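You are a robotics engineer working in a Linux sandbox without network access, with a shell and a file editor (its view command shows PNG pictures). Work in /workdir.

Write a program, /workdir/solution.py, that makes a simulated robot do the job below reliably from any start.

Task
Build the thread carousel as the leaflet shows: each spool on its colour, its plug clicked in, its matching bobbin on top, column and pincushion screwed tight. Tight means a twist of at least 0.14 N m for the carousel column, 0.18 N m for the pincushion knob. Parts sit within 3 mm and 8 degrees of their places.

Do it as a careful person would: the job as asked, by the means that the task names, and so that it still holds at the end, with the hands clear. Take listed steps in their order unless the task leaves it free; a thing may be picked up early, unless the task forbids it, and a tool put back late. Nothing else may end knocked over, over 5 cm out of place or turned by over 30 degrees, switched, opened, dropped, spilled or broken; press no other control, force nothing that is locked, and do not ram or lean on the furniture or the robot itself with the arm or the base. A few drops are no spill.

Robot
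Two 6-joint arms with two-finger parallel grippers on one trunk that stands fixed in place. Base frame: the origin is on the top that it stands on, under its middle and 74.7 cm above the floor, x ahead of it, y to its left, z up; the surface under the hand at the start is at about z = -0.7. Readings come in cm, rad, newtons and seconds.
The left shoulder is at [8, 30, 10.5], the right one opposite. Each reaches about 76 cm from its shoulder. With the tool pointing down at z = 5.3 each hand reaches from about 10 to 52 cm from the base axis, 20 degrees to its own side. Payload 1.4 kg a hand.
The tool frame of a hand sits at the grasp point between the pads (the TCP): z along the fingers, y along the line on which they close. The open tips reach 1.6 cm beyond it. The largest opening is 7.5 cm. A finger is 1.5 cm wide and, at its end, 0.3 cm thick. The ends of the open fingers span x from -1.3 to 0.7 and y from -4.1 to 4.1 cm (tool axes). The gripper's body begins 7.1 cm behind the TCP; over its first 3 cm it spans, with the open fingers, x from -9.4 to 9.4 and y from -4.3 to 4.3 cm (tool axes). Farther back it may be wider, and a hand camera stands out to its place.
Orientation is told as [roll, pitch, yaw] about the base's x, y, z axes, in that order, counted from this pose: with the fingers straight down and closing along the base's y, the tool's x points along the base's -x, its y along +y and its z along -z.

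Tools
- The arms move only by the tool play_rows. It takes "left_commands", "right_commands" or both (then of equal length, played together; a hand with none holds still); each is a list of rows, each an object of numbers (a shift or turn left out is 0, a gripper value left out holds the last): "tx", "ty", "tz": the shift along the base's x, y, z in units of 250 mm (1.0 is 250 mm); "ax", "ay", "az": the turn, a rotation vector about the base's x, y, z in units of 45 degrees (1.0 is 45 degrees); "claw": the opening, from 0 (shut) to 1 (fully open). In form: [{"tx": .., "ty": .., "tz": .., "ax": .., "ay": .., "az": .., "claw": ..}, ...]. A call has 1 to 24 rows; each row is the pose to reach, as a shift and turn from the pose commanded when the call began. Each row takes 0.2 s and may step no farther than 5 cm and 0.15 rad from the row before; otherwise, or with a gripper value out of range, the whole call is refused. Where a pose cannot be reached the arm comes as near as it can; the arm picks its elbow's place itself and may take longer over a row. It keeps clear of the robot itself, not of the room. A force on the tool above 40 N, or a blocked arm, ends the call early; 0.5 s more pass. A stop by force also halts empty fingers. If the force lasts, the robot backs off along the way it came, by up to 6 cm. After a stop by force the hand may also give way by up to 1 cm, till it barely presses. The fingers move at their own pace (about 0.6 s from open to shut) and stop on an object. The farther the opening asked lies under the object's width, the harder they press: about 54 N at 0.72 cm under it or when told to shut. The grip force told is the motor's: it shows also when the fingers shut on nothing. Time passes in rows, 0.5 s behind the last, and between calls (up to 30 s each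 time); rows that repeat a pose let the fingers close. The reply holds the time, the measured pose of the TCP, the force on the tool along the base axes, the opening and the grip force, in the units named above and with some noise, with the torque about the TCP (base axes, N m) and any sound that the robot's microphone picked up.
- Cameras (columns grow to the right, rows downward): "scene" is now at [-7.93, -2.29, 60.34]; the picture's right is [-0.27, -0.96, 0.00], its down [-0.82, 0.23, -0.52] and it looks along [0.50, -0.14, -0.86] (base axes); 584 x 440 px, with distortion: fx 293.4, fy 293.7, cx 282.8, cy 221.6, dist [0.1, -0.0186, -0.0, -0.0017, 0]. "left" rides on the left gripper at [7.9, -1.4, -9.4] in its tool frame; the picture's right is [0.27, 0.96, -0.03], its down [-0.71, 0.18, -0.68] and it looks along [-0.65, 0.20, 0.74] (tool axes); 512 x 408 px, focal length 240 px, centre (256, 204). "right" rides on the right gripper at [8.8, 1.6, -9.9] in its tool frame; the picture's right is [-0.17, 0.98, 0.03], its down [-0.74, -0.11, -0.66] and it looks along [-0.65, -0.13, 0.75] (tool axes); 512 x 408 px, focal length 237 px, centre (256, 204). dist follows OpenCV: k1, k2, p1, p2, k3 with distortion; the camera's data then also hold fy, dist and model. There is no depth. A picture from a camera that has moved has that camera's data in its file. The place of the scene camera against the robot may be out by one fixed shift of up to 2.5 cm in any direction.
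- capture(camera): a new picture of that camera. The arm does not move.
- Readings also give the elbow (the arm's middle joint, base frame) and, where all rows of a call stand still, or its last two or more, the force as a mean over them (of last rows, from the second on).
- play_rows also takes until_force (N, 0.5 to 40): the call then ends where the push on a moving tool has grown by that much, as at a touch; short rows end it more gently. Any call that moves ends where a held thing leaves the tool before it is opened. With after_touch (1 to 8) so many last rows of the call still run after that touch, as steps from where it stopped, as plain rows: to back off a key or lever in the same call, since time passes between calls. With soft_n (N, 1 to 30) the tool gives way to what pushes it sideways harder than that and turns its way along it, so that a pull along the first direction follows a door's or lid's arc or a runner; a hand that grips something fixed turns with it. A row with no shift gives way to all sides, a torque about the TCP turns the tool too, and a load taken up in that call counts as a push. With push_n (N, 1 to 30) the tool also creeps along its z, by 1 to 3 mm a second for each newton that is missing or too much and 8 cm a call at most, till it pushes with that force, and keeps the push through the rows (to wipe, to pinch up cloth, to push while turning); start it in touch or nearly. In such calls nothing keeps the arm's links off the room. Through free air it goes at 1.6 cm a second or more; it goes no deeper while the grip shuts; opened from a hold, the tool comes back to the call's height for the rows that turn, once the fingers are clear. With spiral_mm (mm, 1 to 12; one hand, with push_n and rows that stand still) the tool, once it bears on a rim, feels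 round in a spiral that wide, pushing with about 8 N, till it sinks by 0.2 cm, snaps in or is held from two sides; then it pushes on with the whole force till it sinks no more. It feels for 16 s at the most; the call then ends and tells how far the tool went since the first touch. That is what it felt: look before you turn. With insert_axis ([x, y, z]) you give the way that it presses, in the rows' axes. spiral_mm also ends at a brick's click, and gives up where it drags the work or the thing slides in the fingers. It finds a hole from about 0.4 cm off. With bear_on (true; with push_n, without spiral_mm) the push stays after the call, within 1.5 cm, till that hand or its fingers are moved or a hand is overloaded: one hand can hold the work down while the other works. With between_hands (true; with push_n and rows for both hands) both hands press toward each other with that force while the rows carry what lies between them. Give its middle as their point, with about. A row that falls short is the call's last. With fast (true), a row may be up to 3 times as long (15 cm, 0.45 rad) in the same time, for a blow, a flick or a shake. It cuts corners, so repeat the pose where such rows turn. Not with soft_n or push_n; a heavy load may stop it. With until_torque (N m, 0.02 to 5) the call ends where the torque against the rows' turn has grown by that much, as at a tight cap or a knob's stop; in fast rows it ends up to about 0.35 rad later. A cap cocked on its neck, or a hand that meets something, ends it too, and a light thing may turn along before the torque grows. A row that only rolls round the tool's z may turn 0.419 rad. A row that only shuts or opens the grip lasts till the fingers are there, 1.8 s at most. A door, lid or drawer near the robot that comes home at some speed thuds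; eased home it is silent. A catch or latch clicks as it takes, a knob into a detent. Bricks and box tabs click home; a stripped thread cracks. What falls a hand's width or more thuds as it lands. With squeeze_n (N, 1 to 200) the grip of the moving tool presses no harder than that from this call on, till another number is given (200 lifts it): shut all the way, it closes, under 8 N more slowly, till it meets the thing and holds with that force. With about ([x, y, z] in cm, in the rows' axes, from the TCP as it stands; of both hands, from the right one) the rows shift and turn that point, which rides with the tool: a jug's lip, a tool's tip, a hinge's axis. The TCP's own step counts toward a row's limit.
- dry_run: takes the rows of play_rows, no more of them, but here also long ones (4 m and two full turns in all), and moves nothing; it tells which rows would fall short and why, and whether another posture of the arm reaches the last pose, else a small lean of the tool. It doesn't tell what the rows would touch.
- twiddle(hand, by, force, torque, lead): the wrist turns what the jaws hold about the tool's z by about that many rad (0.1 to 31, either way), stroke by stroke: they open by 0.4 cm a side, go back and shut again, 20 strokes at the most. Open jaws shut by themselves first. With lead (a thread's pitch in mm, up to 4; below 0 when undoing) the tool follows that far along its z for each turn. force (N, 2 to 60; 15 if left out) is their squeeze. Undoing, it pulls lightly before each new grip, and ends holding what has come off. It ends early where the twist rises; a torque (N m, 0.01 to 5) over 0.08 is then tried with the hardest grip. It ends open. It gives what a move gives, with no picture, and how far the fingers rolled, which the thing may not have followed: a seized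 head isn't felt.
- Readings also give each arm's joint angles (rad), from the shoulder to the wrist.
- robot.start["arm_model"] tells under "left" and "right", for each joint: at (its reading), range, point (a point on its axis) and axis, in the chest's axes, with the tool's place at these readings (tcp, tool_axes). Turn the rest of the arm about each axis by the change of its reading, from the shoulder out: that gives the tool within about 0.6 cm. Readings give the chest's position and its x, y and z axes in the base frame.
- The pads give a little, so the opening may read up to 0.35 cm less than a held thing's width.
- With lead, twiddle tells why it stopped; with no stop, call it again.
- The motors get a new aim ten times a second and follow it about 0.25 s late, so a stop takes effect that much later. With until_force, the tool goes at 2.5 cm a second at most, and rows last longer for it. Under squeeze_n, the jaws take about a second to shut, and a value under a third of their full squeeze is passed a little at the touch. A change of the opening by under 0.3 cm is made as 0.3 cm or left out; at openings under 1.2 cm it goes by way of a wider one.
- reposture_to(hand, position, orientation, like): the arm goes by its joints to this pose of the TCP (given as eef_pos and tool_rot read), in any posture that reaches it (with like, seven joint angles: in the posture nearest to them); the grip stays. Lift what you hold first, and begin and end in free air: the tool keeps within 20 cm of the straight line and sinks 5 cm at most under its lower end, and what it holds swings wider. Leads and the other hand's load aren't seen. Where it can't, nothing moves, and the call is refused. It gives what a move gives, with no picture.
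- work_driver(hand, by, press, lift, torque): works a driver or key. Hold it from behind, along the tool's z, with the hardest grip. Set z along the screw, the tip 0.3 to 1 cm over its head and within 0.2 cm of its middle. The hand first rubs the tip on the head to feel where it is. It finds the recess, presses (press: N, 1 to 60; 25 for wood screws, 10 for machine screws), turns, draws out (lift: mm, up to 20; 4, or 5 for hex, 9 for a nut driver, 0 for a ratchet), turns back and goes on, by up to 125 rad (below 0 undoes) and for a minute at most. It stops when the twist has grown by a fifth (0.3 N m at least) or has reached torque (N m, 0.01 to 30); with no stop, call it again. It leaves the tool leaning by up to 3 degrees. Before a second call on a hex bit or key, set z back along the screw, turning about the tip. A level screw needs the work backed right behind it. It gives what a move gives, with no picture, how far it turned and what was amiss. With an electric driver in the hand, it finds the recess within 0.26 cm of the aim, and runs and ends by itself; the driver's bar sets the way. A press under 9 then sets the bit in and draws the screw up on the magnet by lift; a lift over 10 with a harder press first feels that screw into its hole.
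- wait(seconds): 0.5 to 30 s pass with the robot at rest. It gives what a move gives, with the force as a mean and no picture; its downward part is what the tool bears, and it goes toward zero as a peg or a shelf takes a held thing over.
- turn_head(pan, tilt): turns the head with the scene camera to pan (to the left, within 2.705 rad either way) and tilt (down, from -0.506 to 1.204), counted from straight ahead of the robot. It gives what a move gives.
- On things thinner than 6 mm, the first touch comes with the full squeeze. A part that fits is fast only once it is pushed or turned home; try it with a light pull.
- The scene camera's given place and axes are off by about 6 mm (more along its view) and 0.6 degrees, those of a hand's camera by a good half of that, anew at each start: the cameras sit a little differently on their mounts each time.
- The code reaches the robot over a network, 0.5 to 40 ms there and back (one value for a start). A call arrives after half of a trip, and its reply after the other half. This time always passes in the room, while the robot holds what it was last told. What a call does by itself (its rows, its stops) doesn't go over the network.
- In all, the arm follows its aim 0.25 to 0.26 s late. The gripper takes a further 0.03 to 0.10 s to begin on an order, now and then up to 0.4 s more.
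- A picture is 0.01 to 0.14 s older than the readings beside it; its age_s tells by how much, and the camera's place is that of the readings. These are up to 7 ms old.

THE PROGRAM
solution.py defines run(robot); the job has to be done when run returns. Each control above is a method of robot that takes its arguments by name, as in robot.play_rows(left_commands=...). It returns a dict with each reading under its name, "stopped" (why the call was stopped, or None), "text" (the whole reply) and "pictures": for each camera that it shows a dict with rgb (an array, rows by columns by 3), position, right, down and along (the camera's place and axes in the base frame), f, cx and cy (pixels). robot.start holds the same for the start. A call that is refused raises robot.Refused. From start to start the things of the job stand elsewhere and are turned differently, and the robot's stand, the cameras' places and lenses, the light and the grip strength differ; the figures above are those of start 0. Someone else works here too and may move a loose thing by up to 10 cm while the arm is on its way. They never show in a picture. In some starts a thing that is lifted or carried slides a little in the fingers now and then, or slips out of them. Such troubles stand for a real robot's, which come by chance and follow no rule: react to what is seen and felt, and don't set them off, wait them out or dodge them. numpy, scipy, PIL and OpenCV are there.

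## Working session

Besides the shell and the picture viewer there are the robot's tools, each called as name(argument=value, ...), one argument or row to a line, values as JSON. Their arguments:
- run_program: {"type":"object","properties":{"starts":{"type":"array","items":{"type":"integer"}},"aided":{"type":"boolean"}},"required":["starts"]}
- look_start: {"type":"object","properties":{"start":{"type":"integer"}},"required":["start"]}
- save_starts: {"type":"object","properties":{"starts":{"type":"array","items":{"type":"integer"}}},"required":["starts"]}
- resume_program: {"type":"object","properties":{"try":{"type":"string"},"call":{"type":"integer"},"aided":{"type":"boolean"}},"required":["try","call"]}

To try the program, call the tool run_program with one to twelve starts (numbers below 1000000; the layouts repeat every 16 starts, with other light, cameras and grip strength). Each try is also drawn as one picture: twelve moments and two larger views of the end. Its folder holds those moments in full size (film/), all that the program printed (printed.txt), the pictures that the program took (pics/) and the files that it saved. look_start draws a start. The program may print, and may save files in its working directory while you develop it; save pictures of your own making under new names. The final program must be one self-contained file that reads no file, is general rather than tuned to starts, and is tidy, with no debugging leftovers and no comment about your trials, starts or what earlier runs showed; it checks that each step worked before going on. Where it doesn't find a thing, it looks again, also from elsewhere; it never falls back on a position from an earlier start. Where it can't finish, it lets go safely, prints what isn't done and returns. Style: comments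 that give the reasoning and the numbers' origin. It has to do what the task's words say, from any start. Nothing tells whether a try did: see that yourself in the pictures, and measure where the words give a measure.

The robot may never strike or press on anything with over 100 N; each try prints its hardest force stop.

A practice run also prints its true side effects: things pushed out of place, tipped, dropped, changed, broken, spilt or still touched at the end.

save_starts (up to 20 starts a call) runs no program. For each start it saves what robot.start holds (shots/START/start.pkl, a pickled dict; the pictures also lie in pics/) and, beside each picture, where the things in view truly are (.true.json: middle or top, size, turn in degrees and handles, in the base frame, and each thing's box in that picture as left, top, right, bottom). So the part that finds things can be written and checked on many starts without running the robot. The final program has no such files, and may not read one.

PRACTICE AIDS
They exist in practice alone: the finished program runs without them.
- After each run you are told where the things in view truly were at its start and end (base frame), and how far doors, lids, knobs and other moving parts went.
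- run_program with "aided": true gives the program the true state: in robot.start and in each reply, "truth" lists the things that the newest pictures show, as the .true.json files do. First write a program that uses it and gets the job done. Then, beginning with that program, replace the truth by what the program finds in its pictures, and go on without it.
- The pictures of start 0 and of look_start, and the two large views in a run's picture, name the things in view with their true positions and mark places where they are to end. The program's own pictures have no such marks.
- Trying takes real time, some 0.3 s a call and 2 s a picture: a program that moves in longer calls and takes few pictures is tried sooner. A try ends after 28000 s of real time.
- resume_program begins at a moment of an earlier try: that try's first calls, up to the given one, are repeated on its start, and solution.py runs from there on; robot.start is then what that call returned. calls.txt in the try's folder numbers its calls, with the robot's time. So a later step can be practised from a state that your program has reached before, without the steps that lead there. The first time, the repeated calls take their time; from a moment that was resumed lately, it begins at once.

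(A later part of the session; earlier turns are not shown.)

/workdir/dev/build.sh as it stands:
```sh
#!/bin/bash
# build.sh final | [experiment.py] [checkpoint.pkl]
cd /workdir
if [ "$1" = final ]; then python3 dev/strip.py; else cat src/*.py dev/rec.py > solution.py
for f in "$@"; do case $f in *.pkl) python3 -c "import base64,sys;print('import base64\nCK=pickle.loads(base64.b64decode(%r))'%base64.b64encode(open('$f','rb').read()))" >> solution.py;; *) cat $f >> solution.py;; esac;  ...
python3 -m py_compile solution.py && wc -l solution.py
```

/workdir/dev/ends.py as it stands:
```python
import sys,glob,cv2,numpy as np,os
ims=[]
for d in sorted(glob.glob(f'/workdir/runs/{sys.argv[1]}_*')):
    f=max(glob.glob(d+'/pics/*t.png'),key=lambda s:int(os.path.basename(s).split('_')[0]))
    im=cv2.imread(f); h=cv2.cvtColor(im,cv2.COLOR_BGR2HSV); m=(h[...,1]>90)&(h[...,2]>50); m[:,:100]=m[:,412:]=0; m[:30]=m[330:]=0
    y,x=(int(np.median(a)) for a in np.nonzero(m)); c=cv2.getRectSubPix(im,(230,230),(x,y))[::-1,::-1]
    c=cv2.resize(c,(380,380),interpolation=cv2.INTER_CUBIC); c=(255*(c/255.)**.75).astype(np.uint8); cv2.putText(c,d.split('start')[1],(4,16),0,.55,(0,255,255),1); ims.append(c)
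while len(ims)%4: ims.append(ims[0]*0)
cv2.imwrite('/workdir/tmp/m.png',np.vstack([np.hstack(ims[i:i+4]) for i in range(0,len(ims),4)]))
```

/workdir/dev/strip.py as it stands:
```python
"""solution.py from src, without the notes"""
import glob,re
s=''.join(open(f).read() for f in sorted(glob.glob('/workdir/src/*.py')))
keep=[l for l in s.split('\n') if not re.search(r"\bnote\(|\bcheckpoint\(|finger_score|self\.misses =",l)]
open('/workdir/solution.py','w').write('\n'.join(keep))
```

View /workdir/tmp/m.png

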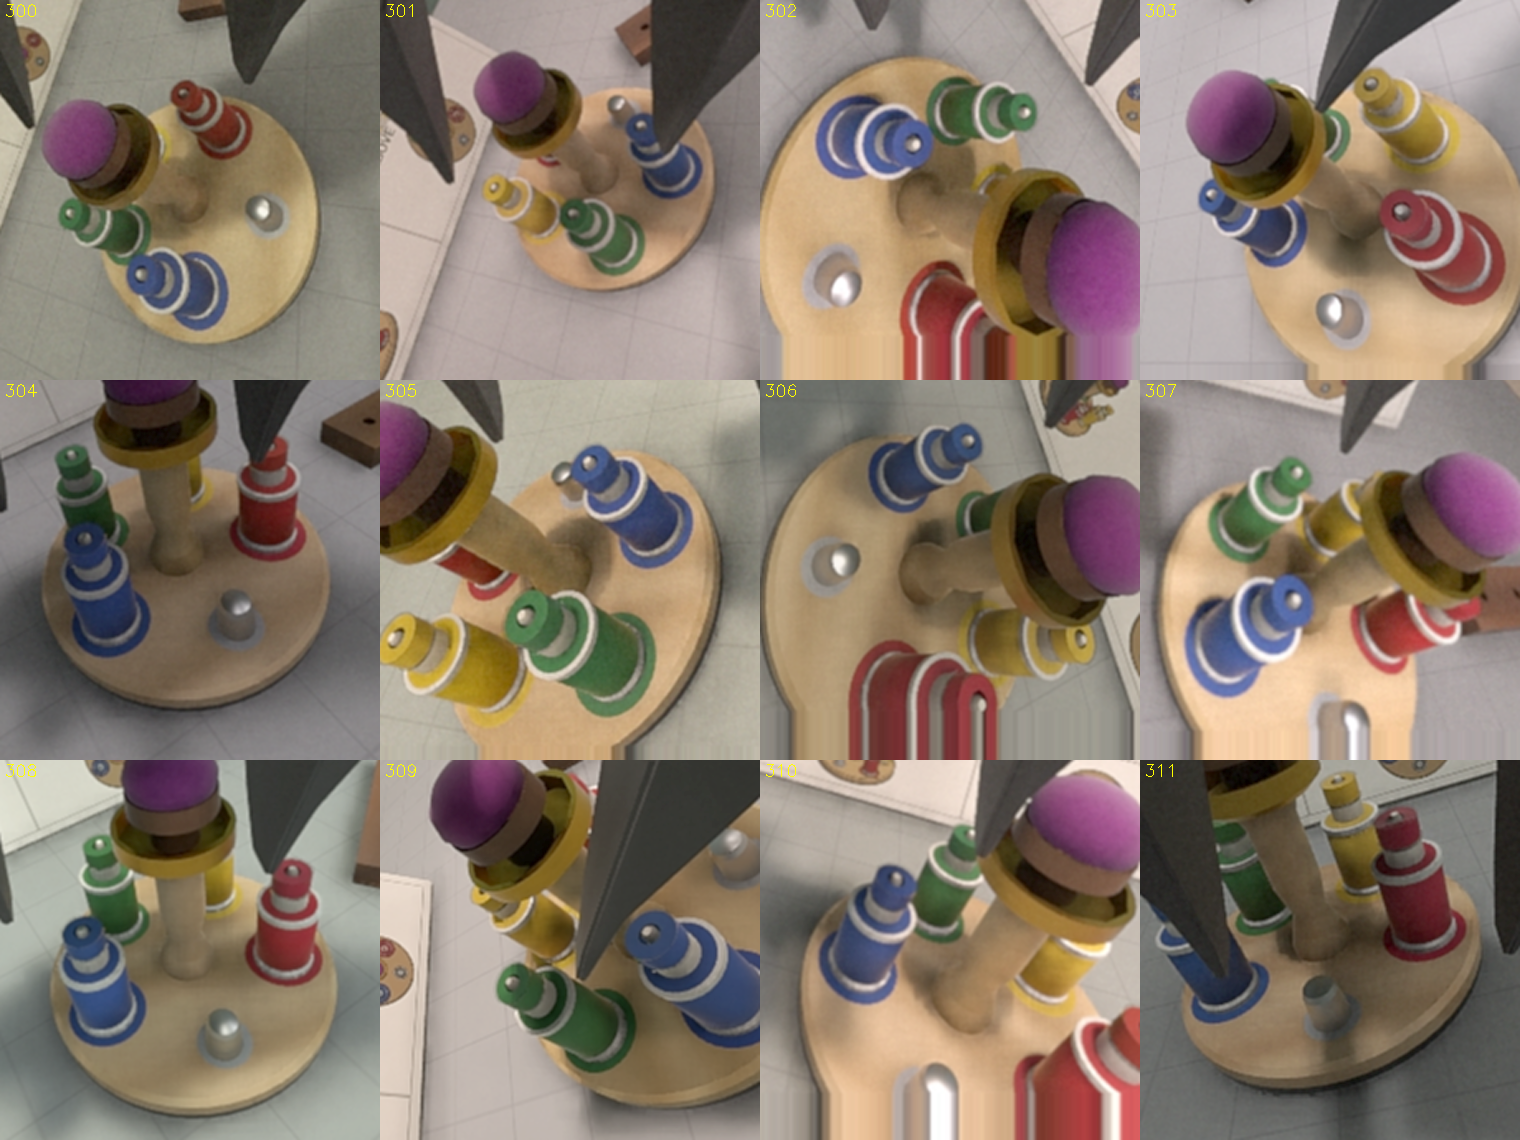

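run_program(
  starts=[312,313,314,315,328,329,330,331,316,317,318,319],
)

```text
start 312: the program ran to its end; ended at 1605 s after 945 calls; force stops 0; side effects: none; picture: runs/043_start312/film.png
truly, at the start (base frame, cm): carousel base middle [40.1, -13.5, 2.0], turned -70.0 degrees; red silk spool middle [35.3, 7.0, 2.1], turned -26.0 degrees; red silk bobbin middle [45.8, 13.6, 0.4], turned -114.0 degrees; yellow silk spool middle [33.6, 13.4, 2.1], turned 74.0 degrees; yellow silk bobbin middle [34.4, -3.0, 0.4], turned -26.0 degrees; green silk spool middle [46.7, 7.5, 2.1], turned 86.0 degrees; green silk bobbin middle [35.4, 27.4, 0.4], turned 116.0 degrees; blue silk spool middle [20.6, 21.1, 2.1], turned 180.0 degrees; blue silk bobbin middle [14.4, 8.2, 0.4], turned 114.0 degrees; quilting thimble middle [23.3, -19.4, 0.9], turned -60.0 degrees; brass dish middle [39.1, -43.5, 0.5], turned 108.0 degrees; bobbin plug middle [34.6, -29.1, 0.7], turned -144.0 degrees; bobbin plug middle [59.5, -36.2, 0.7], turned 26.0 degrees; bobbin plug middle [27.9, -25.5, 0.7], turned -66.0 degrees; bobbin plug middle [19.7, -27.8, 0.7], turned 138.0 degrees; carousel column middle [55.1, -25.6, 1.4], turned 40.0 degrees
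truly, at the end (base frame, cm): carousel base middle [40.0, -13.4, 2.0], turned -71.0 degrees; red silk spool middle [40.2, -19.0, 4.1], turned -26.0 degrees; red silk bobbin middle [40.3, -19.0, 7.9], turned -129.0 degrees; yellow silk spool middle [45.5, -15.0, 4.1], turned -1.0 degrees; yellow silk bobbin middle [45.5, -15.0, 7.9], turned -86.0 degrees; green silk spool middle [43.3, -8.8, 4.1], turned 25.0 degrees; green silk bobbin middle [43.3, -8.9, 7.9], turned 85.0 degrees; blue silk spool middle [36.6, -8.9, 4.1], turned -133.0 degrees; blue silk bobbin middle [36.6, -8.9, 7.9], turned 67.0 degrees; quilting thimble middle [34.8, -15.2, 2.9], turned -120.0 degrees; brass dish middle [40.0, -13.4, 11.3], turned 138.0 degrees; bobbin plug middle [43.3, -8.8, 6.8], turned 123.0 degrees; bobbin plug middle [45.5, -15.0, 6.8], turned -80.0 degrees; bobbin plug middle [36.6, -8.9, 6.8], turned 71.0 degrees; bobbin plug middle [40.2, -19.0, 6.8], turned -154.0 degrees; carousel column middle [40.0, -13.4, 7.0], turned 120.0 degrees
The carousel is built.

start 313: the program ran to its end; ended at 1483 s after 877 calls; force stops 1, the hardest at 56 N; side effects: none; picture: runs/043_start313/film.png
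truly, at the start (base frame, cm): carousel base middle [41.8, 6.7, 1.5], turned -172.0 degrees; red silk spool middle [18.3, 25.0, 1.6], turned -35.0 degrees; red silk bobbin middle [41.8, 26.1, -0.1], turned 135.0 degrees; yellow silk spool middle [23.2, 0.7, 1.6], turned 162.0 degrees; green silk spool middle [38.5, 22.7, 1.6], turned -90.0 degrees; green silk bobbin middle [27.3, 31.3, -0.1], turned 157.0 degrees; blue silk spool middle [54.5, 26.9, 1.6], turned 93.0 degrees; blue silk bobbin middle [37.0, 43.8, -0.1], turned 108.0 degrees; quilting thimble middle [31.2, -6.7, 0.4], turned -135.0 degrees; brass dish middle [49.6, -27.0, 0.0], turned -127.0 degrees; bobbin plug middle [22.5, 15.7, 0.2], turned -174.0 degrees; bobbin plug middle [52.1, 11.7, 0.2], turned 112.0 degrees; bobbin plug middle [19.2, 6.1, 0.2], turned 71.0 degrees; bobbin plug middle [26.6, -26.0, 0.2], turned -71.0 degrees; carousel column middle [18.2, -20.3, 0.9], turned 145.0 degrees; pincushion knob middle [46.1, 30.2, 1.8], turned -159.0 degrees
truly, at the end (base frame, cm): carousel base middle [41.8, 6.7, 1.5], turned -172.0 degrees; red silk spool middle [36.2, 7.7, 3.6], turned 176.0 degrees; red silk bobbin middle [36.2, 7.8, 7.4], turned 75.0 degrees; yellow silk spool middle [39.1, 1.8, 3.6], turned 161.0 degrees; yellow silk bobbin middle [39.1, 1.9, 7.4], turned 63.0 degrees; green silk spool middle [45.6, 2.7, 3.6], turned -139.0 degrees; green silk bobbin middle [45.6, 2.7, 7.4], turned 111.0 degrees; blue silk spool middle [46.7, 9.2, 3.6], turned -88.0 degrees; blue silk bobbin middle [46.7, 9.2, 7.4], turned 18.0 degrees; quilting thimble middle [41.0, 12.3, 2.4], turned -150.0 degrees; brass dish middle [41.7, 6.8, 10.8], turned -98.0 degrees; bobbin plug middle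 [36.2, 7.7, 6.3], turned -159.0 degrees; bobbin plug middle [39.1, 1.8, 6.3], turned -53.0 degrees; bobbin plug middle [46.7, 9.2, 6.3], turned 76.0 degrees; bobbin plug middle [45.6, 2.7, 6.3], turned -70.0 degrees; carousel column middle [41.8, 6.7, 6.5], turned 4.0 degrees
Setback: the column has been moved.
The carousel is built.

start 314: the program ran to its end; ended at 1420 s after 886 calls; force stops 0; side effects: none; picture: runs/043_start314/film.png
truly, at the start (base frame, cm): carousel base middle [18.8, -1.0, 1.8], turned 0.0 degrees; red silk spool middle [45.0, 28.1, 1.9], turned 163.0 degrees; red silk bobbin middle [39.6, 22.2, 0.2], turned -151.0 degrees; yellow silk spool middle [37.4, 29.6, 1.9], turned -110.0 degrees; yellow silk bobbin middle [50.5, 22.7, 0.2], turned 177.0 degrees; green silk spool middle [32.5, 42.1, 1.9], turned -120.0 degrees; green silk bobbin middle [38.8, 10.2, 0.2], turned 156.0 degrees; blue silk spool middle [22.9, -28.1, 1.9], turned 105.0 degrees; blue silk bobbin middle [44.2, 13.3, 0.2], turned 154.0 degrees; quilting thimble middle [55.7, -32.1, 0.7], turned 64.0 degrees; brass dish middle [40.9, -31.8, 0.3], turned -36.0 degrees; bobbin plug middle [50.5, -11.0, 0.5], turned -45.0 degrees; bobbin plug middle [32.7, -9.6, 0.5], turned 122.0 degrees; bobbin plug middle [15.4, -20.8, 0.5], turned -151.0 degrees; bobbin plug middle [19.5, -35.2, 0.5], turned -139.0 degrees; carousel column middle [38.0, -1.6, 1.2], turned 163.0 degrees
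truly, at the end (base frame, cm): carousel base middle [18.8, -1.0, 1.8], turned 0.0 degrees; red silk spool middle [24.2, -2.8, 3.9], turned -179.0 degrees; red silk bobbin middle [24.2, -2.8, 7.7], turned 164.0 degrees; yellow silk spool middle [22.2, 3.5, 3.9], turned 131.0 degrees; yellow silk bobbin middle [22.2, 3.5, 7.7], turned 147.0 degrees; green silk spool middle [15.6, 3.5, 3.9], turned 171.0 degrees; green silk bobbin middle [15.5, 3.5, 7.7], turned 156.0 degrees; blue silk spool middle [13.5, -2.8, 3.9], turned 164.0 degrees; blue silk bobbin middle [13.6, -2.7, 7.7], turned 109.0 degrees; quilting thimble middle [18.9, -6.7, 2.7], turned 154.0 degrees; brass dish middle [18.8, -1.1, 11.1], turned 24.0 degrees; bobbin plug middle [22.2, 3.5, 6.6], turned 61.0 degrees; bobbin plug middle [13.5, -2.8, 6.6], turned -43.0 degrees; bobbin plug middle [15.6, 3.5, 6.6], turned 68.0 degrees; carousel column middle [18.8, -1.0, 6.8], turned -39.0 degrees; pincushion knob middle [18.8, -1.0, 13.3], turned -126.0 degrees
Setback: the column has been moved.
The carousel is built.

start 315: the program ran to its end; ended at 1300 s after 818 calls; force stops 0; side effects: none; picture: runs/043_start315/film.png
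truly, at the start (base frame, cm): carousel base middle [24.0, -8.5, 1.6], turned -108.0 degrees; red silk spool middle [8.5, 7.9, 1.6], turned -86.0 degrees; red silk bobbin middle [39.6, 24.2, 0.0], turned 66.0 degrees; yellow silk spool middle [40.3, -1.2, 1.6], turned 82.0 degrees; yellow silk bobbin middle [30.1, 14.9, 0.0], turned -64.0 degrees; green silk spool middle [43.6, -12.6, 1.6], turned 73.0 degrees; green silk bobbin middle [41.5, 8.8, 0.0], turned 117.0 degrees; blue silk spool middle [67.8, -34.1, 1.6], turned 2.0 degrees; blue silk bobbin middle [21.5, 6.3, 0.0], turned -9.0 degrees; quilting thimble middle [29.0, -30.6, 0.5], turned -12.0 degrees; brass dish middle [49.8, -38.4, 0.1], turned -98.0 degrees; bobbin plug middle [26.2, -52.7, 0.2], turned 177.0 degrees; bobbin plug middle [39.4, -25.7, 0.2], turned 46.0 degrees; bobbin plug middle [17.5, -27.5, 0.2], turned 157.0 degrees; bobbin plug middle [46.7, -46.2, 0.2], turned 85.0 degrees; carousel column middle [48.4, -32.1, 0.9], turned -148.0 degrees
truly, at the end (base frame, cm): carousel base middle [24.0, -8.6, 1.6], turned -108.0 degrees; red silk spool middle [20.7, -13.2, 3.6], turned -161.0 degrees; red silk bobbin middle [20.7, -13.2, 7.5], turned -9.0 degrees; yellow silk spool middle [27.3, -13.1, 3.6], turned 102.0 degrees; yellow silk bobbin middle [27.2, -13.0, 7.5], turned -50.0 degrees; green silk spool middle [29.4, -6.8, 3.6], turned 43.0 degrees; green silk bobbin middle [29.4, -6.8, 7.5], turned 87.0 degrees; blue silk spool middle [24.0, -3.0, 3.6], turned 37.0 degrees; blue silk bobbin middle [24.0, -3.0, 7.5], turned 5.0 degrees; quilting thimble middle [18.6, -6.9, 2.5], turned 123.0 degrees; brass dish middle [24.0, -8.6, 10.9], turned 22.0 degrees; bobbin plug middle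 [29.4, -6.8, 6.4], turned -57.0 degrees; bobbin plug middle [27.3, -13.1, 6.3], turned -72.0 degrees; bobbin plug middle [20.7, -13.2, 6.3], turned -56.0 degrees; carousel column middle [24.0, -8.6, 6.5], turned -52.0 degrees; pincushion knob middle [24.0, -8.6, 13.0], turned 165.0 degrees
Setback: the yellow spool has been moved.
Setback: the yellow spool is not where it was.
The carousel is built.

start 328: the program ran to its end; ended at 1440 s after 882 calls; force stops 0; side effects: none; picture: runs/043_start328/film.png
truly, at the start (base frame, cm): carousel base middle [40.1, -13.5, 2.0], turned -70.0 degrees; red silk spool middle [35.3, 7.0, 2.1], turned -26.0 degrees; red silk bobbin middle [45.8, 13.6, 0.4], turned -114.0 degrees; yellow silk spool middle [33.6, 13.4, 2.1], turned 74.0 degrees; yellow silk bobbin middle [34.4, -3.0, 0.4], turned -26.0 degrees; green silk spool middle [46.7, 7.5, 2.1], turned 86.0 degrees; green silk bobbin middle [35.4, 27.4, 0.4], turned 116.0 degrees; blue silk spool middle [20.6, 21.1, 2.1], turned 180.0 degrees; blue silk bobbin middle [14.4, 8.2, 0.4], turned 114.0 degrees; quilting thimble middle [23.3, -19.4, 0.9], turned -60.0 degrees; brass dish middle [39.1, -43.5, 0.5], turned 108.0 degrees; bobbin plug middle [34.6, -29.1, 0.7], turned -144.0 degrees; bobbin plug middle [59.5, -36.2, 0.7], turned 26.0 degrees; bobbin plug middle [27.9, -25.5, 0.7], turned -66.0 degrees; bobbin plug middle [19.7, -27.8, 0.7], turned 138.0 degrees; carousel column middle [55.1, -25.6, 1.4], turned 40.0 degrees
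truly, at the end (base frame, cm): carousel base middle [40.0, -13.5, 2.0], turned -70.0 degrees; red silk spool middle [40.3, -19.0, 4.1], turned -11.0 degrees; red silk bobbin middle [40.3, -19.0, 7.9], turned 141.0 degrees; yellow silk spool middle [45.5, -15.1, 4.1], turned -16.0 degrees; yellow silk bobbin middle [45.5, -15.1, 7.9], turned -87.0 degrees; green silk spool middle [43.2, -8.9, 4.1], turned 25.0 degrees; green silk bobbin middle [43.2, -8.9, 7.9], turned 85.0 degrees; blue silk spool middle [36.7, -9.0, 4.1], turned -153.0 degrees; blue silk bobbin middle [36.7, -9.0, 7.9], turned 69.0 degrees; quilting thimble middle [34.7, -15.3, 2.9], turned -119.0 degrees; brass dish middle [40.0, -13.5, 11.3], turned 138.0 degrees; bobbin plug middle [36.7, -9.0, 6.8], turned 139.0 degrees; bobbin plug middle [45.5, -15.1, 6.8], turned -84.0 degrees; bobbin plug middle [40.3, -19.0, 6.8], turned -126.0 degrees; bobbin plug middle [43.2, -8.9, 6.8], turned 126.0 degrees; carousel column middle [40.0, -13.5, 7.0], turned 142.0 degrees
The carousel is built.

start 329: the program ran to its end; ended at 1415 s after 853 calls; force stops 1, the hardest at 50 N; side effects: none; picture: runs/043_start329/film.png
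truly, at the start (base frame, cm): carousel base middle [41.8, 6.7, 1.5], turned -172.0 degrees; red silk spool middle [18.3, 25.0, 1.6], turned -35.0 degrees; red silk bobbin middle [41.8, 26.1, -0.1], turned 135.0 degrees; yellow silk spool middle [23.2, 0.7, 1.6], turned 162.0 degrees; yellow silk bobbin middle [35.6, 51.7, -0.1], turned 137.0 degrees; green silk spool middle [38.5, 22.7, 1.6], turned -90.0 degrees; green silk bobbin middle [27.3, 31.3, -0.1], turned 157.0 degrees; blue silk spool middle [54.5, 26.9, 1.6], turned 93.0 degrees; blue silk bobbin middle [37.0, 43.8, -0.1], turned 108.0 degrees; quilting thimble middle [31.2, -6.7, 0.4], turned -135.0 degrees; brass dish middle [49.6, -27.0, 0.0], turned -127.0 degrees; bobbin plug middle [22.5, 15.7, 0.2], turned -174.0 degrees; bobbin plug middle [52.1, 11.7, 0.2], turned 112.0 degrees; bobbin plug middle [19.2, 6.1, 0.2], turned 71.0 degrees; bobbin plug middle [26.6, -26.0, 0.2], turned -71.0 degrees; carousel column middle [18.2, -20.3, 0.9], turned 145.0 degrees
truly, at the end (base frame, cm): carousel base middle [41.8, 6.7, 1.5], turned -172.0 degrees; red silk spool middle [36.3, 7.7, 3.6], turned -96.0 degrees; red silk bobbin middle [36.3, 7.7, 7.4], turned 75.0 degrees; yellow silk spool middle [39.2, 1.8, 3.6], turned 162.0 degrees; yellow silk bobbin middle [39.2, 1.7, 7.4], turned 63.0 degrees; green silk spool middle [45.7, 2.7, 3.6], turned -133.0 degrees; green silk bobbin middle [45.8, 2.8, 7.4], turned 111.0 degrees; blue silk spool middle [46.8, 9.1, 3.6], turned -85.0 degrees; blue silk bobbin middle [46.9, 9.2, 7.4], turned 18.0 degrees; quilting thimble middle [41.0, 12.2, 2.4], turned -150.0 degrees; brass dish middle [41.8, 6.7, 10.8], turned -96.0 degrees; bobbin plug middle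 [46.8, 9.1, 6.3], turned 77.0 degrees; bobbin plug middle [45.7, 2.7, 6.3], turned -67.0 degrees; carousel column middle [41.8, 6.7, 6.5], turned -69.0 degrees; pincushion knob middle [41.8, 6.7, 13.0], turned 163.0 degrees; plug block middle [37.8, -14.4, 1.6], turned -96.0 degrees
Setback: the red spool has been moved.
The carousel is built.

start 330: the program ran to its end; ended at 1273 s after 801 calls; force stops 0; side effects: none; picture: runs/043_start330/film.png
truly, at the start (base frame, cm): carousel base middle [18.8, -1.0, 1.8], turned 0.0 degrees; red silk spool middle [45.0, 28.1, 1.9], turned 163.0 degrees; red silk bobbin middle [39.6, 22.2, 0.2], turned -151.0 degrees; yellow silk spool middle [37.4, 29.6, 1.9], turned -110.0 degrees; yellow silk bobbin middle [50.5, 22.7, 0.2], turned 177.0 degrees; green silk spool middle [32.5, 42.1, 1.9], turned -120.0 degrees; green silk bobbin middle [38.8, 10.2, 0.2], turned 156.0 degrees; blue silk spool middle [22.9, -28.1, 1.9], turned 105.0 degrees; blue silk bobbin middle [44.2, 13.3, 0.2], turned 154.0 degrees; quilting thimble middle [55.7, -32.1, 0.7], turned 64.0 degrees; brass dish middle [40.9, -31.8, 0.3], turned -36.0 degrees; bobbin plug middle [50.5, -11.0, 0.5], turned -45.0 degrees; bobbin plug middle [32.7, -9.6, 0.5], turned 122.0 degrees; bobbin plug middle [15.4, -20.8, 0.5], turned -151.0 degrees; bobbin plug middle [19.5, -35.2, 0.5], turned -139.0 degrees; carousel column middle [38.0, -1.6, 1.2], turned 163.0 degrees
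truly, at the end (base frame, cm): carousel base middle [18.8, -1.0, 1.8], turned -1.0 degrees; red silk spool middle [24.2, -2.8, 3.9], turned 178.0 degrees; red silk bobbin middle [24.2, -2.8, 7.7], turned 163.0 degrees; yellow silk spool middle [22.2, 3.5, 3.9], turned 133.0 degrees; yellow silk bobbin middle [22.3, 3.4, 7.7], turned 147.0 degrees; green silk spool middle [15.6, 3.5, 3.9], turned 164.0 degrees; green silk bobbin middle [15.6, 3.5, 7.7], turned 157.0 degrees; blue silk spool middle [13.5, -2.8, 3.9], turned -90.0 degrees; blue silk bobbin middle [13.5, -2.8, 7.7], turned 109.0 degrees; quilting thimble middle [18.8, -6.6, 2.7], turned 154.0 degrees; brass dish middle [18.8, -1.1, 11.1], turned 24.0 degrees; bobbin plug middle [15.6, 3.5, 6.6], turned 64.0 degrees; bobbin plug middle [13.5, -2.8, 6.6], turned -41.0 degrees; bobbin plug middle [22.2, 3.5, 6.6], turned 50.0 degrees; carousel column middle [18.8, -1.0, 6.8], turned -59.0 degrees; pincushion knob middle [18.8, -1.0, 13.3], turned -134.0 degrees
The carousel is built.

start 331: the program ran to its end; ended at 1469 s after 864 calls; force stops 0; side effects: none; picture: runs/043_start331/film.png
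truly, at the start (base frame, cm): carousel base middle [24.0, -8.5, 1.6], turned -108.0 degrees; red silk spool middle [8.5, 7.9, 1.6], turned -86.0 degrees; red silk bobbin middle [39.6, 24.2, 0.0], turned 66.0 degrees; yellow silk spool middle [40.3, -1.2, 1.6], turned 82.0 degrees; yellow silk bobbin middle [30.1, 14.9, 0.0], turned -64.0 degrees; green silk spool middle [43.6, -12.6, 1.6], turned 73.0 degrees; green silk bobbin middle [41.5, 8.8, 0.0], turned 117.0 degrees; blue silk spool middle [67.8, -34.1, 1.6], turned 2.0 degrees; blue silk bobbin middle [21.5, 6.3, 0.0], turned -9.0 degrees; quilting thimble middle [29.0, -30.6, 0.5], turned -12.0 degrees; brass dish middle [49.8, -38.4, 0.1], turned -98.0 degrees; bobbin plug middle [26.2, -52.7, 0.2], turned 177.0 degrees; bobbin plug middle [39.4, -25.7, 0.2], turned 46.0 degrees; bobbin plug middle [17.5, -27.5, 0.2], turned 157.0 degrees; bobbin plug middle [46.7, -46.2, 0.2], turned 85.0 degrees; carousel column middle [48.4, -32.1, 0.9], turned -148.0 degrees
truly, at the end (base frame, cm): carousel base middle [24.0, -8.6, 1.6], turned -108.0 degrees; red silk spool middle [20.7, -13.1, 3.6], turned -162.0 degrees; red silk bobbin middle [20.7, -13.1, 7.5], turned -9.0 degrees; yellow silk spool middle [27.3, -13.0, 3.6], turned 152.0 degrees; yellow silk bobbin middle [27.3, -13.0, 7.5], turned -50.0 degrees; green silk spool middle [29.3, -6.9, 3.6], turned 42.0 degrees; green silk bobbin middle [29.3, -6.9, 7.5], turned 86.0 degrees; blue silk spool middle [24.0, -3.0, 3.6], turned 26.0 degrees; blue silk bobbin middle [24.0, -3.0, 7.5], turned 11.0 degrees; quilting thimble middle [18.7, -6.9, 2.5], turned 78.0 degrees; brass dish middle [24.0, -8.5, 10.9], turned 22.0 degrees; bobbin plug middle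 [20.7, -13.1, 6.3], turned -77.0 degrees; bobbin plug middle [27.3, -13.0, 6.4], turned -80.0 degrees; bobbin plug middle [24.0, -3.0, 6.4], turned 34.0 degrees; bobbin plug middle [29.3, -6.9, 6.3], turned 61.0 degrees; carousel column middle [24.0, -8.6, 6.5], turned -52.0 degrees
The carousel is built.

start 316: the program ran to its end; ended at 1422 s after 857 calls; force stops 0; side effects: none; picture: runs/043_start316/film.png
truly, at the start (base frame, cm): carousel base middle [34.0, -1.1, 1.7], turned -91.0 degrees; red silk spool middle [37.2, 19.1, 1.7], turned 21.0 degrees; red silk bobbin middle [48.7, -8.7, 0.1], turned -8.0 degrees; yellow silk bobbin middle [45.2, 18.5, 0.1], turned 103.0 degrees; green silk spool middle [41.5, 38.3, 1.7], turned -155.0 degrees; green silk bobbin middle [27.4, 29.2, 0.1], turned 51.0 degrees; blue silk spool middle [58.4, -35.1, 1.7], turned -91.0 degrees; blue silk bobbin middle [33.4, 14.1, 0.1], turned 80.0 degrees; quilting thimble middle [15.5, -15.5, 0.5], turned -91.0 degrees; brass dish middle [14.5, -0.1, 0.2], turned -103.0 degrees; bobbin plug middle [44.8, -29.4, 0.3], turned -164.0 degrees; bobbin plug middle [49.8, -18.2, 0.3], turned 45.0 degrees; bobbin plug middle [30.3, -16.0, 0.3], turned -53.0 degrees; bobbin plug middle [23.8, -21.8, 0.3], turned -119.0 degrees; carousel column middle [26.5, -31.6, 1.0], turned -162.0 degrees; pincushion knob middle [26.9, 19.4, 1.9], turned 27.0 degrees
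truly, at the end (base frame, cm): carousel base middle [34.0, -1.1, 1.7], turned -91.0 degrees; red silk spool middle [32.2, -6.4, 3.7], turned -54.0 degrees; red silk bobbin middle [32.2, -6.4, 7.6], turned 23.0 degrees; yellow silk spool middle [38.5, -4.5, 3.7], turned -59.0 degrees; yellow silk bobbin middle [38.4, -4.5, 7.6], turned 103.0 degrees; green silk spool middle [38.7, 2.1, 3.7], turned 158.0 degrees; green silk bobbin middle [38.7, 2.1, 7.6], turned 21.0 degrees; blue silk spool middle [32.4, 4.2, 3.7], turned -168.0 degrees; blue silk bobbin middle [32.3, 4.2, 7.6], turned 20.0 degrees; quilting thimble middle [28.5, -1.0, 2.5], turned 74.0 degrees; brass dish middle [34.0, -1.1, 11.0], turned -163.0 degrees; bobbin plug middle [38.7, 2.1, 6.4], turned 71.0 degrees; bobbin plug middle [32.2, -6.4, 6.4], turned 173.0 degrees; bobbin plug middle [32.4, 4.2, 6.4], turned 68.0 degrees; bobbin plug middle [38.5, -4.5, 6.4], turned -83.0 degrees; carousel column middle [34.0, -1.1, 6.6], turned -65.0 degrees
The carousel is built.

start 317: the program ran to its end; ended at 1579 s after 932 calls; force stops 0; side effects: none; picture: runs/043_start317/film.png
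truly, at the start (base frame, cm): carousel base middle [39.1, -9.4, 1.5], turned -10.0 degrees; red silk spool middle [25.7, -0.7, 1.5], turned 77.0 degrees; red silk bobbin middle [37.7, 30.3, -0.1], turned 77.0 degrees; yellow silk spool middle [37.0, 8.7, 1.5], turned -128.0 degrees; yellow silk bobbin middle [19.7, 5.2, -0.1], turned -125.0 degrees; green silk spool middle [42.1, 24.0, 1.5], turned -129.0 degrees; green silk bobbin middle [42.7, 36.9, -0.1], turned -140.0 degrees; blue silk spool middle [19.8, 19.5, 1.5], turned 86.0 degrees; blue silk bobbin middle [30.1, 19.3, -0.1], turned 74.0 degrees; quilting thimble middle [14.5, 1.8, 0.4], turned 67.0 degrees; bobbin plug middle [46.0, -27.1, 0.1], turned -53.0 degrees; bobbin plug middle [44.8, -31.6, 0.1], turned -42.0 degrees; bobbin plug middle [14.3, -6.6, 0.1], turned -73.0 degrees; bobbin plug middle [13.0, -28.9, 0.1], turned -137.0 degrees; carousel column middle [13.6, -13.5, 0.8], turned -7.0 degrees; pincushion knob middle [17.6, -22.2, 1.7], turned -2.0 degrees
truly, at the end (base frame, cm): carousel base middle [39.1, -9.6, 1.5], turned -12.0 degrees; red silk spool middle [43.9, -12.4, 3.5], turned 32.0 degrees; red silk bobbin middle [43.9, -12.5, 7.4], turned 2.0 degrees; yellow silk spool middle [43.3, -5.9, 3.5], turned 81.0 degrees; yellow silk bobbin middle [43.3, -5.9, 7.4], turned -170.0 degrees; green silk spool middle [36.8, -4.4, 3.5], turned -174.0 degrees; green silk bobbin middle [36.7, -4.4, 7.4], turned 145.0 degrees; blue silk spool middle [33.5, -10.1, 3.5], turned 55.0 degrees; blue silk bobbin middle [33.5, -10.2, 7.4], turned 89.0 degrees; quilting thimble middle [37.8, -15.1, 2.4], turned -68.0 degrees; brass dish middle [39.1, -9.5, 10.8], turned 139.0 degrees; bobbin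 plug middle [43.3, -5.9, 6.2], turned 63.0 degrees; bobbin plug middle [36.8, -4.4, 6.2], turned 69.0 degrees; bobbin plug middle [33.5, -10.1, 6.2], turned 157.0 degrees; bobbin plug middle [43.9, -12.4, 6.2], turned -66.0 degrees; carousel column middle [39.1, -9.6, 6.4], turned -49.0 degrees
Setback: the column slipped out of the fingers.
The carousel is built.

start 318: the program ran to its end; ended at 1390 s after 827 calls; force stops 0; side effects: none; picture: runs/043_start318/film.png
truly, at the start (base frame, cm): carousel base middle [38.4, 1.5, 1.3], turned -115.0 degrees; red silk spool middle [25.7, 10.1, 1.4], turned -177.0 degrees; red silk bobbin middle [44.8, 28.3, -0.3], turned 132.0 degrees; yellow silk spool middle [41.2, 20.0, 1.4], turned 153.0 degrees; yellow silk bobbin middle [34.1, 13.2, -0.3], turned -3.0 degrees; green silk spool middle [57.4, 29.3, 1.4], turned 1.0 degrees; green silk bobbin middle [50.0, -4.0, -0.3], turned 94.0 degrees; blue silk spool middle [52.0, 8.6, 1.4], turned 12.0 degrees; blue silk bobbin middle [46.2, 11.9, -0.3], turned -83.0 degrees; quilting thimble middle [20.2, 5.2, 0.2], turned 18.0 degrees; brass dish middle [52.1, -32.8, -0.2], turned -26.0 degrees; bobbin plug middle [17.8, -20.1, 0.0], turned -73.0 degrees; bobbin plug middle [27.4, -16.9, 0.0], turned -61.0 degrees; bobbin plug middle [23.1, -30.4, 0.0], turned -126.0 degrees; bobbin plug middle [12.9, 2.6, 0.0], turned 100.0 degrees; carousel column middle [40.3, -31.2, 0.7], turned 109.0 degrees
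truly, at the end (base frame, cm): carousel base middle [38.5, 1.7, 1.3], turned -117.0 degrees; red silk spool middle [34.5, -2.2, 3.4], turned 157.0 degrees; red silk bobbin middle [34.6, -2.3, 7.2], turned 115.0 degrees; yellow silk spool middle [40.9, -3.3, 3.4], turned 143.0 degrees; yellow silk bobbin middle [40.9, -3.3, 7.2], turned 10.0 degrees; green silk spool middle [44.0, 2.5, 3.4], turned -41.0 degrees; green silk bobbin middle [44.0, 2.5, 7.2], turned 2.0 degrees; blue silk spool middle [39.4, 7.2, 3.4], turned -56.0 degrees; blue silk bobbin middle [39.4, 7.1, 7.2], turned -40.0 degrees; quilting thimble middle [33.5, 4.3, 2.2], turned 62.0 degrees; brass dish middle [38.5, 1.7, 10.6], turned -13.0 degrees; bobbin plug middle [34.5, -2.2, 6.1], turned 136.0 degrees; bobbin plug middle [44.0, 2.5, 6.1], turned 80.0 degrees; bobbin plug middle [40.9, -3.3, 6.1], turned -75.0 degrees; bobbin plug middle [39.4, 7.2, 6.1], turned 45.0 degrees; carousel column middle [38.5, 1.7, 6.3], turned -72.0 degrees
The carousel is built.

start 319: the program ran to its end; ended at 1405 s after 874 calls; force stops 0; side effects: none; picture: runs/043_start319/film.png
truly, at the start (base frame, cm): carousel base middle [27.7, 15.6, 2.0], turned 153.0 degrees; red silk spool middle [8.9, -3.3, 2.0], turned 102.0 degrees; red silk bobbin middle [44.1, 9.4, 0.4], turned 173.0 degrees; yellow silk spool middle [42.3, 33.7, 2.0], turned -61.0 degrees; yellow silk bobbin middle [46.0, 24.0, 0.4], turned -139.0 degrees; green silk spool middle [41.0, 48.2, 2.0], turned -32.0 degrees; green silk bobbin middle [54.3, 13.4, 0.4], turned -169.0 degrees; blue silk spool middle [47.8, 16.2, 2.0], turned 81.0 degrees; blue silk bobbin middle [61.1, 34.6, 0.4], turned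 110.0 degrees; quilting thimble middle [36.7, 3.1, 0.9], turned 143.0 degrees; brass dish middle [45.3, -14.1, 0.5], turned -146.0 degrees; bobbin plug middle [32.0, -3.0, 0.6], turned -15.0 degrees; bobbin plug middle [44.8, -34.7, 0.6], turned -159.0 degrees; bobbin plug middle [48.8, -29.9, 0.6], turned -115.0 degrees; bobbin plug middle [24.2, -4.3, 0.6], turned 116.0 degrees; carousel column middle [23.9, -28.5, 1.3], turned -27.0 degrees
truly, at the end (base frame, cm): carousel base middle [27.6, 15.6, 2.0], turned 152.0 degrees; red silk spool middle [23.7, 19.6, 4.0], turned 133.0 degrees; red silk bobbin middle [23.8, 19.6, 7.9], turned -157.0 degrees; yellow silk spool middle [22.5, 13.1, 4.0], turned 161.0 degrees; yellow silk bobbin middle [22.5, 13.1, 7.9], turned 176.0 degrees; green silk spool middle [28.4, 10.1, 4.0], turned -123.0 degrees; green silk bobbin middle [28.4, 10.1, 7.9], turned 146.0 degrees; blue silk spool middle [33.2, 14.7, 4.0], turned 111.0 degrees; blue silk bobbin middle [33.2, 14.7, 7.9], turned 124.0 degrees; quilting thimble middle [30.2, 20.6, 2.9], turned 113.0 degrees; brass dish middle [27.7, 15.6, 11.3], turned -27.0 degrees; bobbin plug middle [23.7, 19.6, 6.8], turned 84.0 degrees; bobbin plug middle [28.4, 10.1, 6.7], turned -158.0 degrees; bobbin plug middle [22.5, 13.1, 6.8], turned 170.0 degrees; carousel column middle [27.6, 15.6, 6.9], turned 133.0 degrees; pincushion knob middle [27.6, 15.6, 13.4], turned -169.0 degrees
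Setback: the column has been moved.
Setback: a short move would turn the hand farther than was planned.
The carousel is built.
```

```bash
cd /workdir; cmp solution.py tmp/final1.py && echo same; awk '{print $4,$5,$6,$7,$8}' runs/043_start313/calls.txt | sort | uniq -c | sort -rn | head; cat runs/043_start313/printed.txt | head -5 | cut -c1-200; cat tmp/fz[01].txt | grep -c .; grep CRASH tmp/fz[01].txt; sed -i 's/c=cv2.getRectSubPix(im,(230,230),(x,y))/c=cv2.getRectSubPix(im,(280,280),(int(np.clip(x,140,372)),int(np.clip(y,140,268))))/' dev/ends.py; python3 dev/ends.py 043; cat dev/rec.py | head -60
```

```text
same
    572 play_rows    
    155 capture    
    149 dry_run    
      1 turn_head    
Setback: the column has been moved.
The carousel is built.
38

# ---- dev only
import pickle, time, traceback, sys
np.set_printoptions(precision=2, suppress=True, linewidth=220)
class Recorder:
    def __init__(s, robot):
        s.robot, s.start, s.Refused, s.n = robot, robot.start, robot.Refused, 0
        s.f = open('log.pkl', 'wb'); pickle.dump(dict(robot.start), s.f); s.truth = robot.start.get('truth'); s.t=0
        s.known = set(robot.start) | {'text', 'pictures', 'stopped', 'truth', 'taken'}
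    def __getattr__(s, name):
        def call(**kw):
            t=time.time()
            try: r = getattr(s.robot, name)(**kw)
            except s.Refused as e:
                pickle.dump((name, kw, str(e)), s.f); s.f.flush(); s.n += 1
                note('REFUSED', name, str(e)[:200]); raise
            finally: s.t+=time.time()-t
            s.n += 1
            pickle.dump((name, kw, dict(r)), s.f); s.f.flush()
            if r.get('truth'): s.truth = r['truth']
            ex = {k: v for k, v in r.items() if k not in s.known and 'joints allow' not in k and 'mean force' not in k and 'so far' not in k}
            if name == 'dry_run': ex = {k: v for k, v in ex.items() if 'short' in k}
            if ex or r.get('stopped'): note('   reply', name, r.get('stopped'), str(ex)[:300])
            return r
        return call
NOTES = None; REC = None; RIG = [None]
def note(*a):
    t = RIG[0].state['clock'] if RIG[0] else 0
    print(f'[{REC.n if REC else 0} {t:.0f}s]', *[round(float(x), 3) if isinstance(x, (float, np.floating)) else x for x in a], file=NOTES or sys.stdout, flush=True)
_init = Rig.__init__
def _i(self, robot): self.state = dict(robot.start); RIG[0] = self; _init(self, robot)
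Rig.__init__ = _i
_run = globals().get('run')
def run(robot):
    global NOTES, REC
    NOTES = open('notes.txt', 'w'); REC = Recorder(robot); t = time.time()
    try: globals().get('experiment', _run)(REC)
    except Exception: note(traceback.format_exc()); print(traceback.format_exc()[-150:])
    _flush(); print(f'real {time.time()-t:.0f} in calls {REC.t:.0f} cpu {time.process_time():.0f} calls {REC.n}')
def tr(name, k=None):
    T = [t for t in REC.truth or [] if t['name'].endswith(name)]
    if len(T) > 1: T = [t for t in T if t['centre'][2] > 3]
    return [(t['centre'], t['yaw'], t['tilt']) for t in T]
SHOW = []
_look = Arm.look
def _l(self):
    v = _look(self); _flush(); SHOW.append((v, REC.n)); return v
def _flush():
    while SHOW:
        v, n = SHOW.pop(); rig = RIG[0]; a = v.arm
        with open('views.pkl', 'ab') as f: pickle.dump((n, a.side, _pp(v.pose), v.anchored, v.posture, dump(rig)), f)
        im = cv2.resize((255 * (v.rgb[..., ::-1] / 255) ** .75).astype(np.uint8), None, fx=2, fy=2, interpolation=cv2.INTER_CUBIC)
        items = [(t.shape, t.pose, (0, 0, 255)) for t in rig.bench.things if t.pose] + ([(a.held.shape, v.pose @ a.camera.inv @ a.grip, (255, 0, 255))] if a.held else [])
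        for shape, pose, c in items:
            if unit(pose.p - v.pose.p) @ v.pose.axis > .2:
                P, uv, _ = v.trace(shape, pose)
                for x, y in np.round(uv[v.shows(P)] * 2 + .5).astype(int) if len(P) else (): im[y, x] = c
        cv2.imwrite(f'v{n:04d}.jpg', im, [cv2.IMWRITE_JPEG_QUALITY, 92, cv2.IMWRITE_JPEG_SAMPLING_FACTOR, cv2.IMWRITE_JPEG_SAMPLING_FACTOR_444])
_call = Rig.call
def _c(self, name, **k): _flush(); return _call(self, name, **k)
```

View /workdir/tmp/m.png

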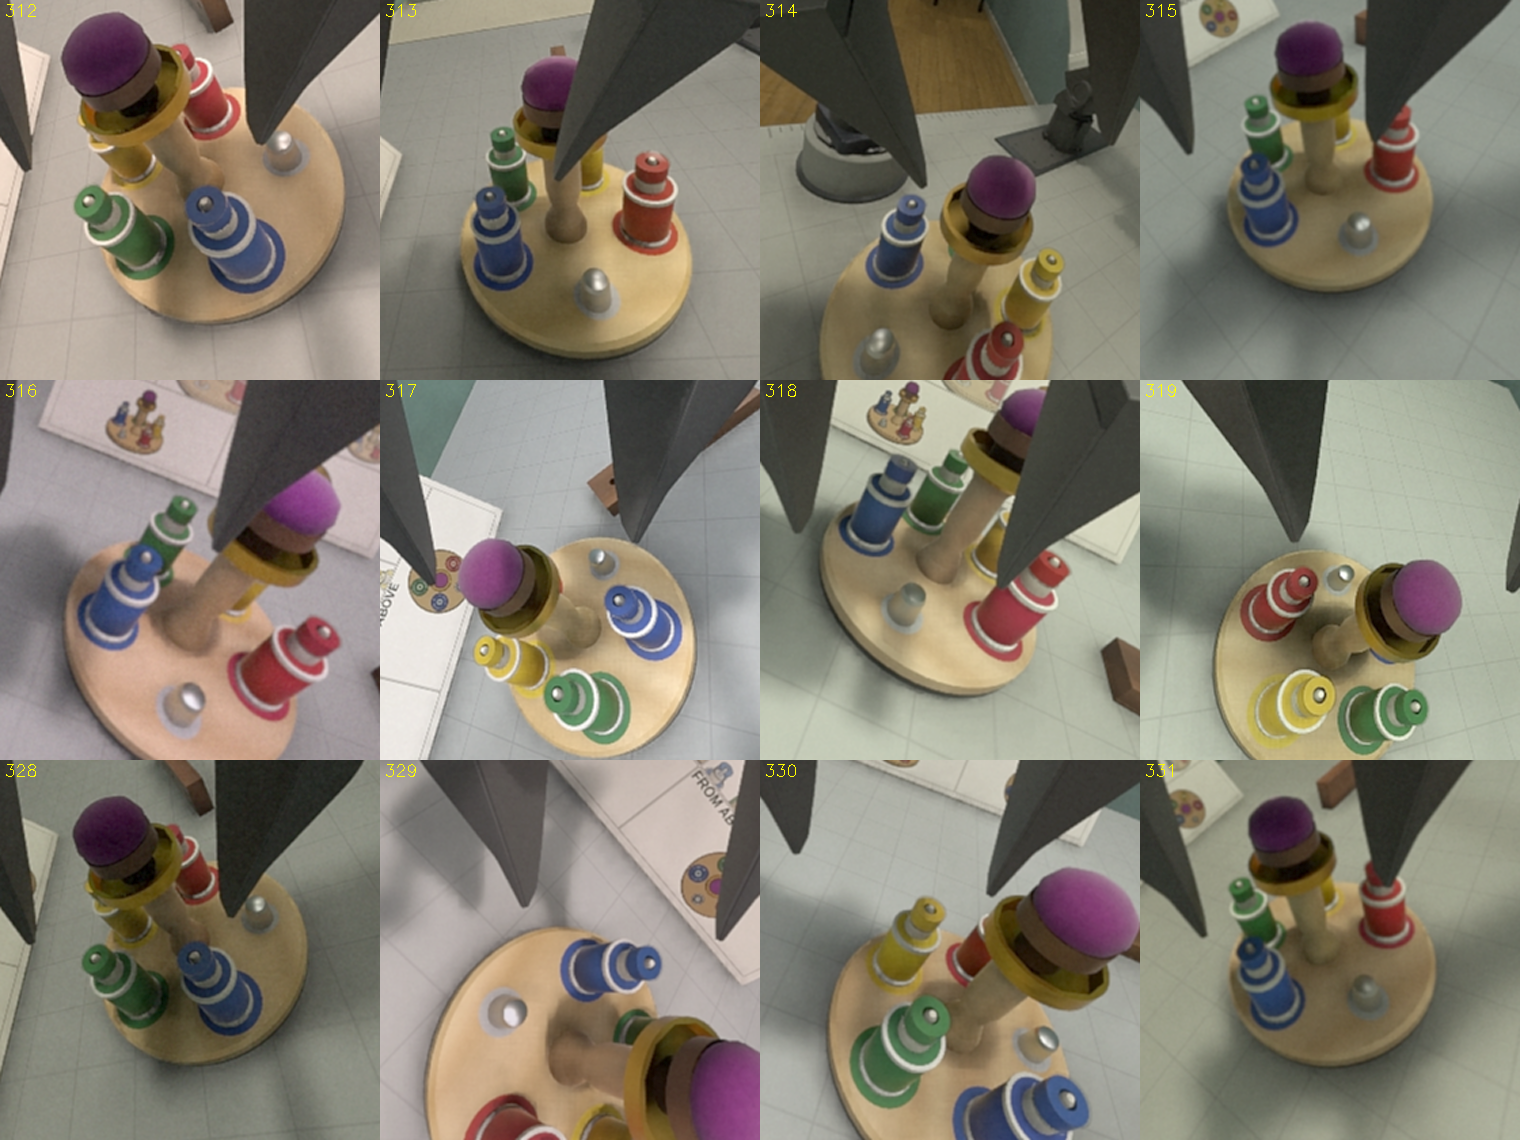

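```bash
cd /workdir && pkill -f dev/fuzz.py; dev/build.sh
```

```text
2444 solution.py
```

run_program(
  starts=[313,329],
)

```text
start 313: the program ran to its end; ended at 1413 s after 838 calls; force stops 0; side effects: none; picture: runs/044_start313/film.png
truly, at the start (base frame, cm): carousel base middle [41.8, 6.7, 1.5], turned -172.0 degrees; red silk spool middle [18.3, 25.0, 1.6], turned -35.0 degrees; red silk bobbin middle [41.8, 26.1, -0.1], turned 135.0 degrees; yellow silk spool middle [23.2, 0.7, 1.6], turned 162.0 degrees; green silk spool middle [38.5, 22.7, 1.6], turned -90.0 degrees; green silk bobbin middle [27.3, 31.3, -0.1], turned 157.0 degrees; blue silk spool middle [54.5, 26.9, 1.6], turned 93.0 degrees; blue silk bobbin middle [37.0, 43.8, -0.1], turned 108.0 degrees; quilting thimble middle [31.2, -6.7, 0.4], turned -135.0 degrees; brass dish middle [49.6, -27.0, 0.0], turned -127.0 degrees; bobbin plug middle [22.5, 15.7, 0.2], turned -174.0 degrees; bobbin plug middle [52.1, 11.7, 0.2], turned 112.0 degrees; bobbin plug middle [19.2, 6.1, 0.2], turned 71.0 degrees; bobbin plug middle [26.6, -26.0, 0.2], turned -71.0 degrees; carousel column middle [18.2, -20.3, 0.9], turned 145.0 degrees; pincushion knob middle [46.1, 30.2, 1.8], turned -159.0 degrees
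truly, at the end (base frame, cm): carousel base middle [41.7, 6.7, 1.5], turned -172.0 degrees; red silk spool middle [36.3, 7.6, 3.6], turned -179.0 degrees; red silk bobbin middle [36.2, 7.6, 7.4], turned 75.0 degrees; yellow silk spool middle [39.1, 1.8, 3.6], turned 170.0 degrees; yellow silk bobbin middle [39.1, 1.8, 7.4], turned 62.0 degrees; green silk spool middle [45.7, 2.7, 3.6], turned -136.0 degrees; green silk bobbin middle [45.7, 2.7, 7.4], turned 111.0 degrees; blue silk spool middle [46.7, 9.2, 3.6], turned -89.0 degrees; blue silk bobbin middle [46.7, 9.1, 7.4], turned 63.0 degrees; quilting thimble middle [41.0, 12.2, 2.4], turned -149.0 degrees; brass dish middle [41.8, 6.8, 10.8], turned -101.0 degrees; bobbin plug middle [45.7, 2.7, 6.3], turned -87.0 degrees; bobbin plug middle [39.1, 1.8, 6.3], turned -134.0 degrees; bobbin plug middle [46.7, 9.2, 6.3], turned 84.0 degrees; bobbin plug middle [36.3, 7.6, 6.3], turned -133.0 degrees; carousel column middle [41.7, 6.7, 6.5], turned 96.0 degrees
Setback: the column has been moved.
The carousel is built.
real 1438 in calls 1346 cpu 94 calls 838

start 329: the program ran to its end; ended at 1443 s after 864 calls; force stops 0; side effects: none; picture: runs/044_start329/film.png
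truly, at the start (base frame, cm): carousel base middle [41.8, 6.7, 1.5], turned -172.0 degrees; red silk spool middle [18.3, 25.0, 1.6], turned -35.0 degrees; red silk bobbin middle [41.8, 26.1, -0.1], turned 135.0 degrees; yellow silk spool middle [23.2, 0.7, 1.6], turned 162.0 degrees; yellow silk bobbin middle [35.6, 51.7, -0.1], turned 137.0 degrees; green silk spool middle [38.5, 22.7, 1.6], turned -90.0 degrees; green silk bobbin middle [27.3, 31.3, -0.1], turned 157.0 degrees; blue silk spool middle [54.5, 26.9, 1.6], turned 93.0 degrees; blue silk bobbin middle [37.0, 43.8, -0.1], turned 108.0 degrees; quilting thimble middle [31.2, -6.7, 0.4], turned -135.0 degrees; brass dish middle [49.6, -27.0, 0.0], turned -127.0 degrees; bobbin plug middle [22.5, 15.7, 0.2], turned -174.0 degrees; bobbin plug middle [52.1, 11.7, 0.2], turned 112.0 degrees; bobbin plug middle [19.2, 6.1, 0.2], turned 71.0 degrees; bobbin plug middle [26.6, -26.0, 0.2], turned -71.0 degrees; carousel column middle [18.2, -20.3, 0.9], turned 145.0 degrees
truly, at the end (base frame, cm): carousel base middle [41.8, 6.7, 1.5], turned -172.0 degrees; red silk spool middle [36.3, 7.7, 3.6], turned 174.0 degrees; red silk bobbin middle [36.3, 7.7, 7.4], turned 76.0 degrees; yellow silk spool middle [39.2, 1.8, 3.6], turned 169.0 degrees; yellow silk bobbin middle [39.1, 1.8, 7.4], turned 62.0 degrees; green silk spool middle [45.7, 2.7, 3.6], turned -134.0 degrees; green silk bobbin middle [45.6, 2.7, 7.4], turned 112.0 degrees; blue silk spool middle [46.8, 9.3, 3.6], turned -89.0 degrees; blue silk bobbin middle [46.8, 9.2, 7.4], turned 18.0 degrees; quilting thimble middle [41.0, 12.3, 2.4], turned -149.0 degrees; brass dish middle [41.8, 6.8, 10.8], turned -97.0 degrees; bobbin plug middle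 [46.8, 9.3, 6.3], turned 78.0 degrees; bobbin plug middle [45.7, 2.7, 6.3], turned -70.0 degrees; carousel column middle [41.8, 6.7, 6.5], turned -69.0 degrees; pincushion knob middle [41.8, 6.7, 13.0], turned 164.0 degrees; plug block middle [37.8, -14.4, 1.6], turned -96.0 degrees
The carousel is built.
real 1501 in calls 1407 cpu 96 calls 864
```

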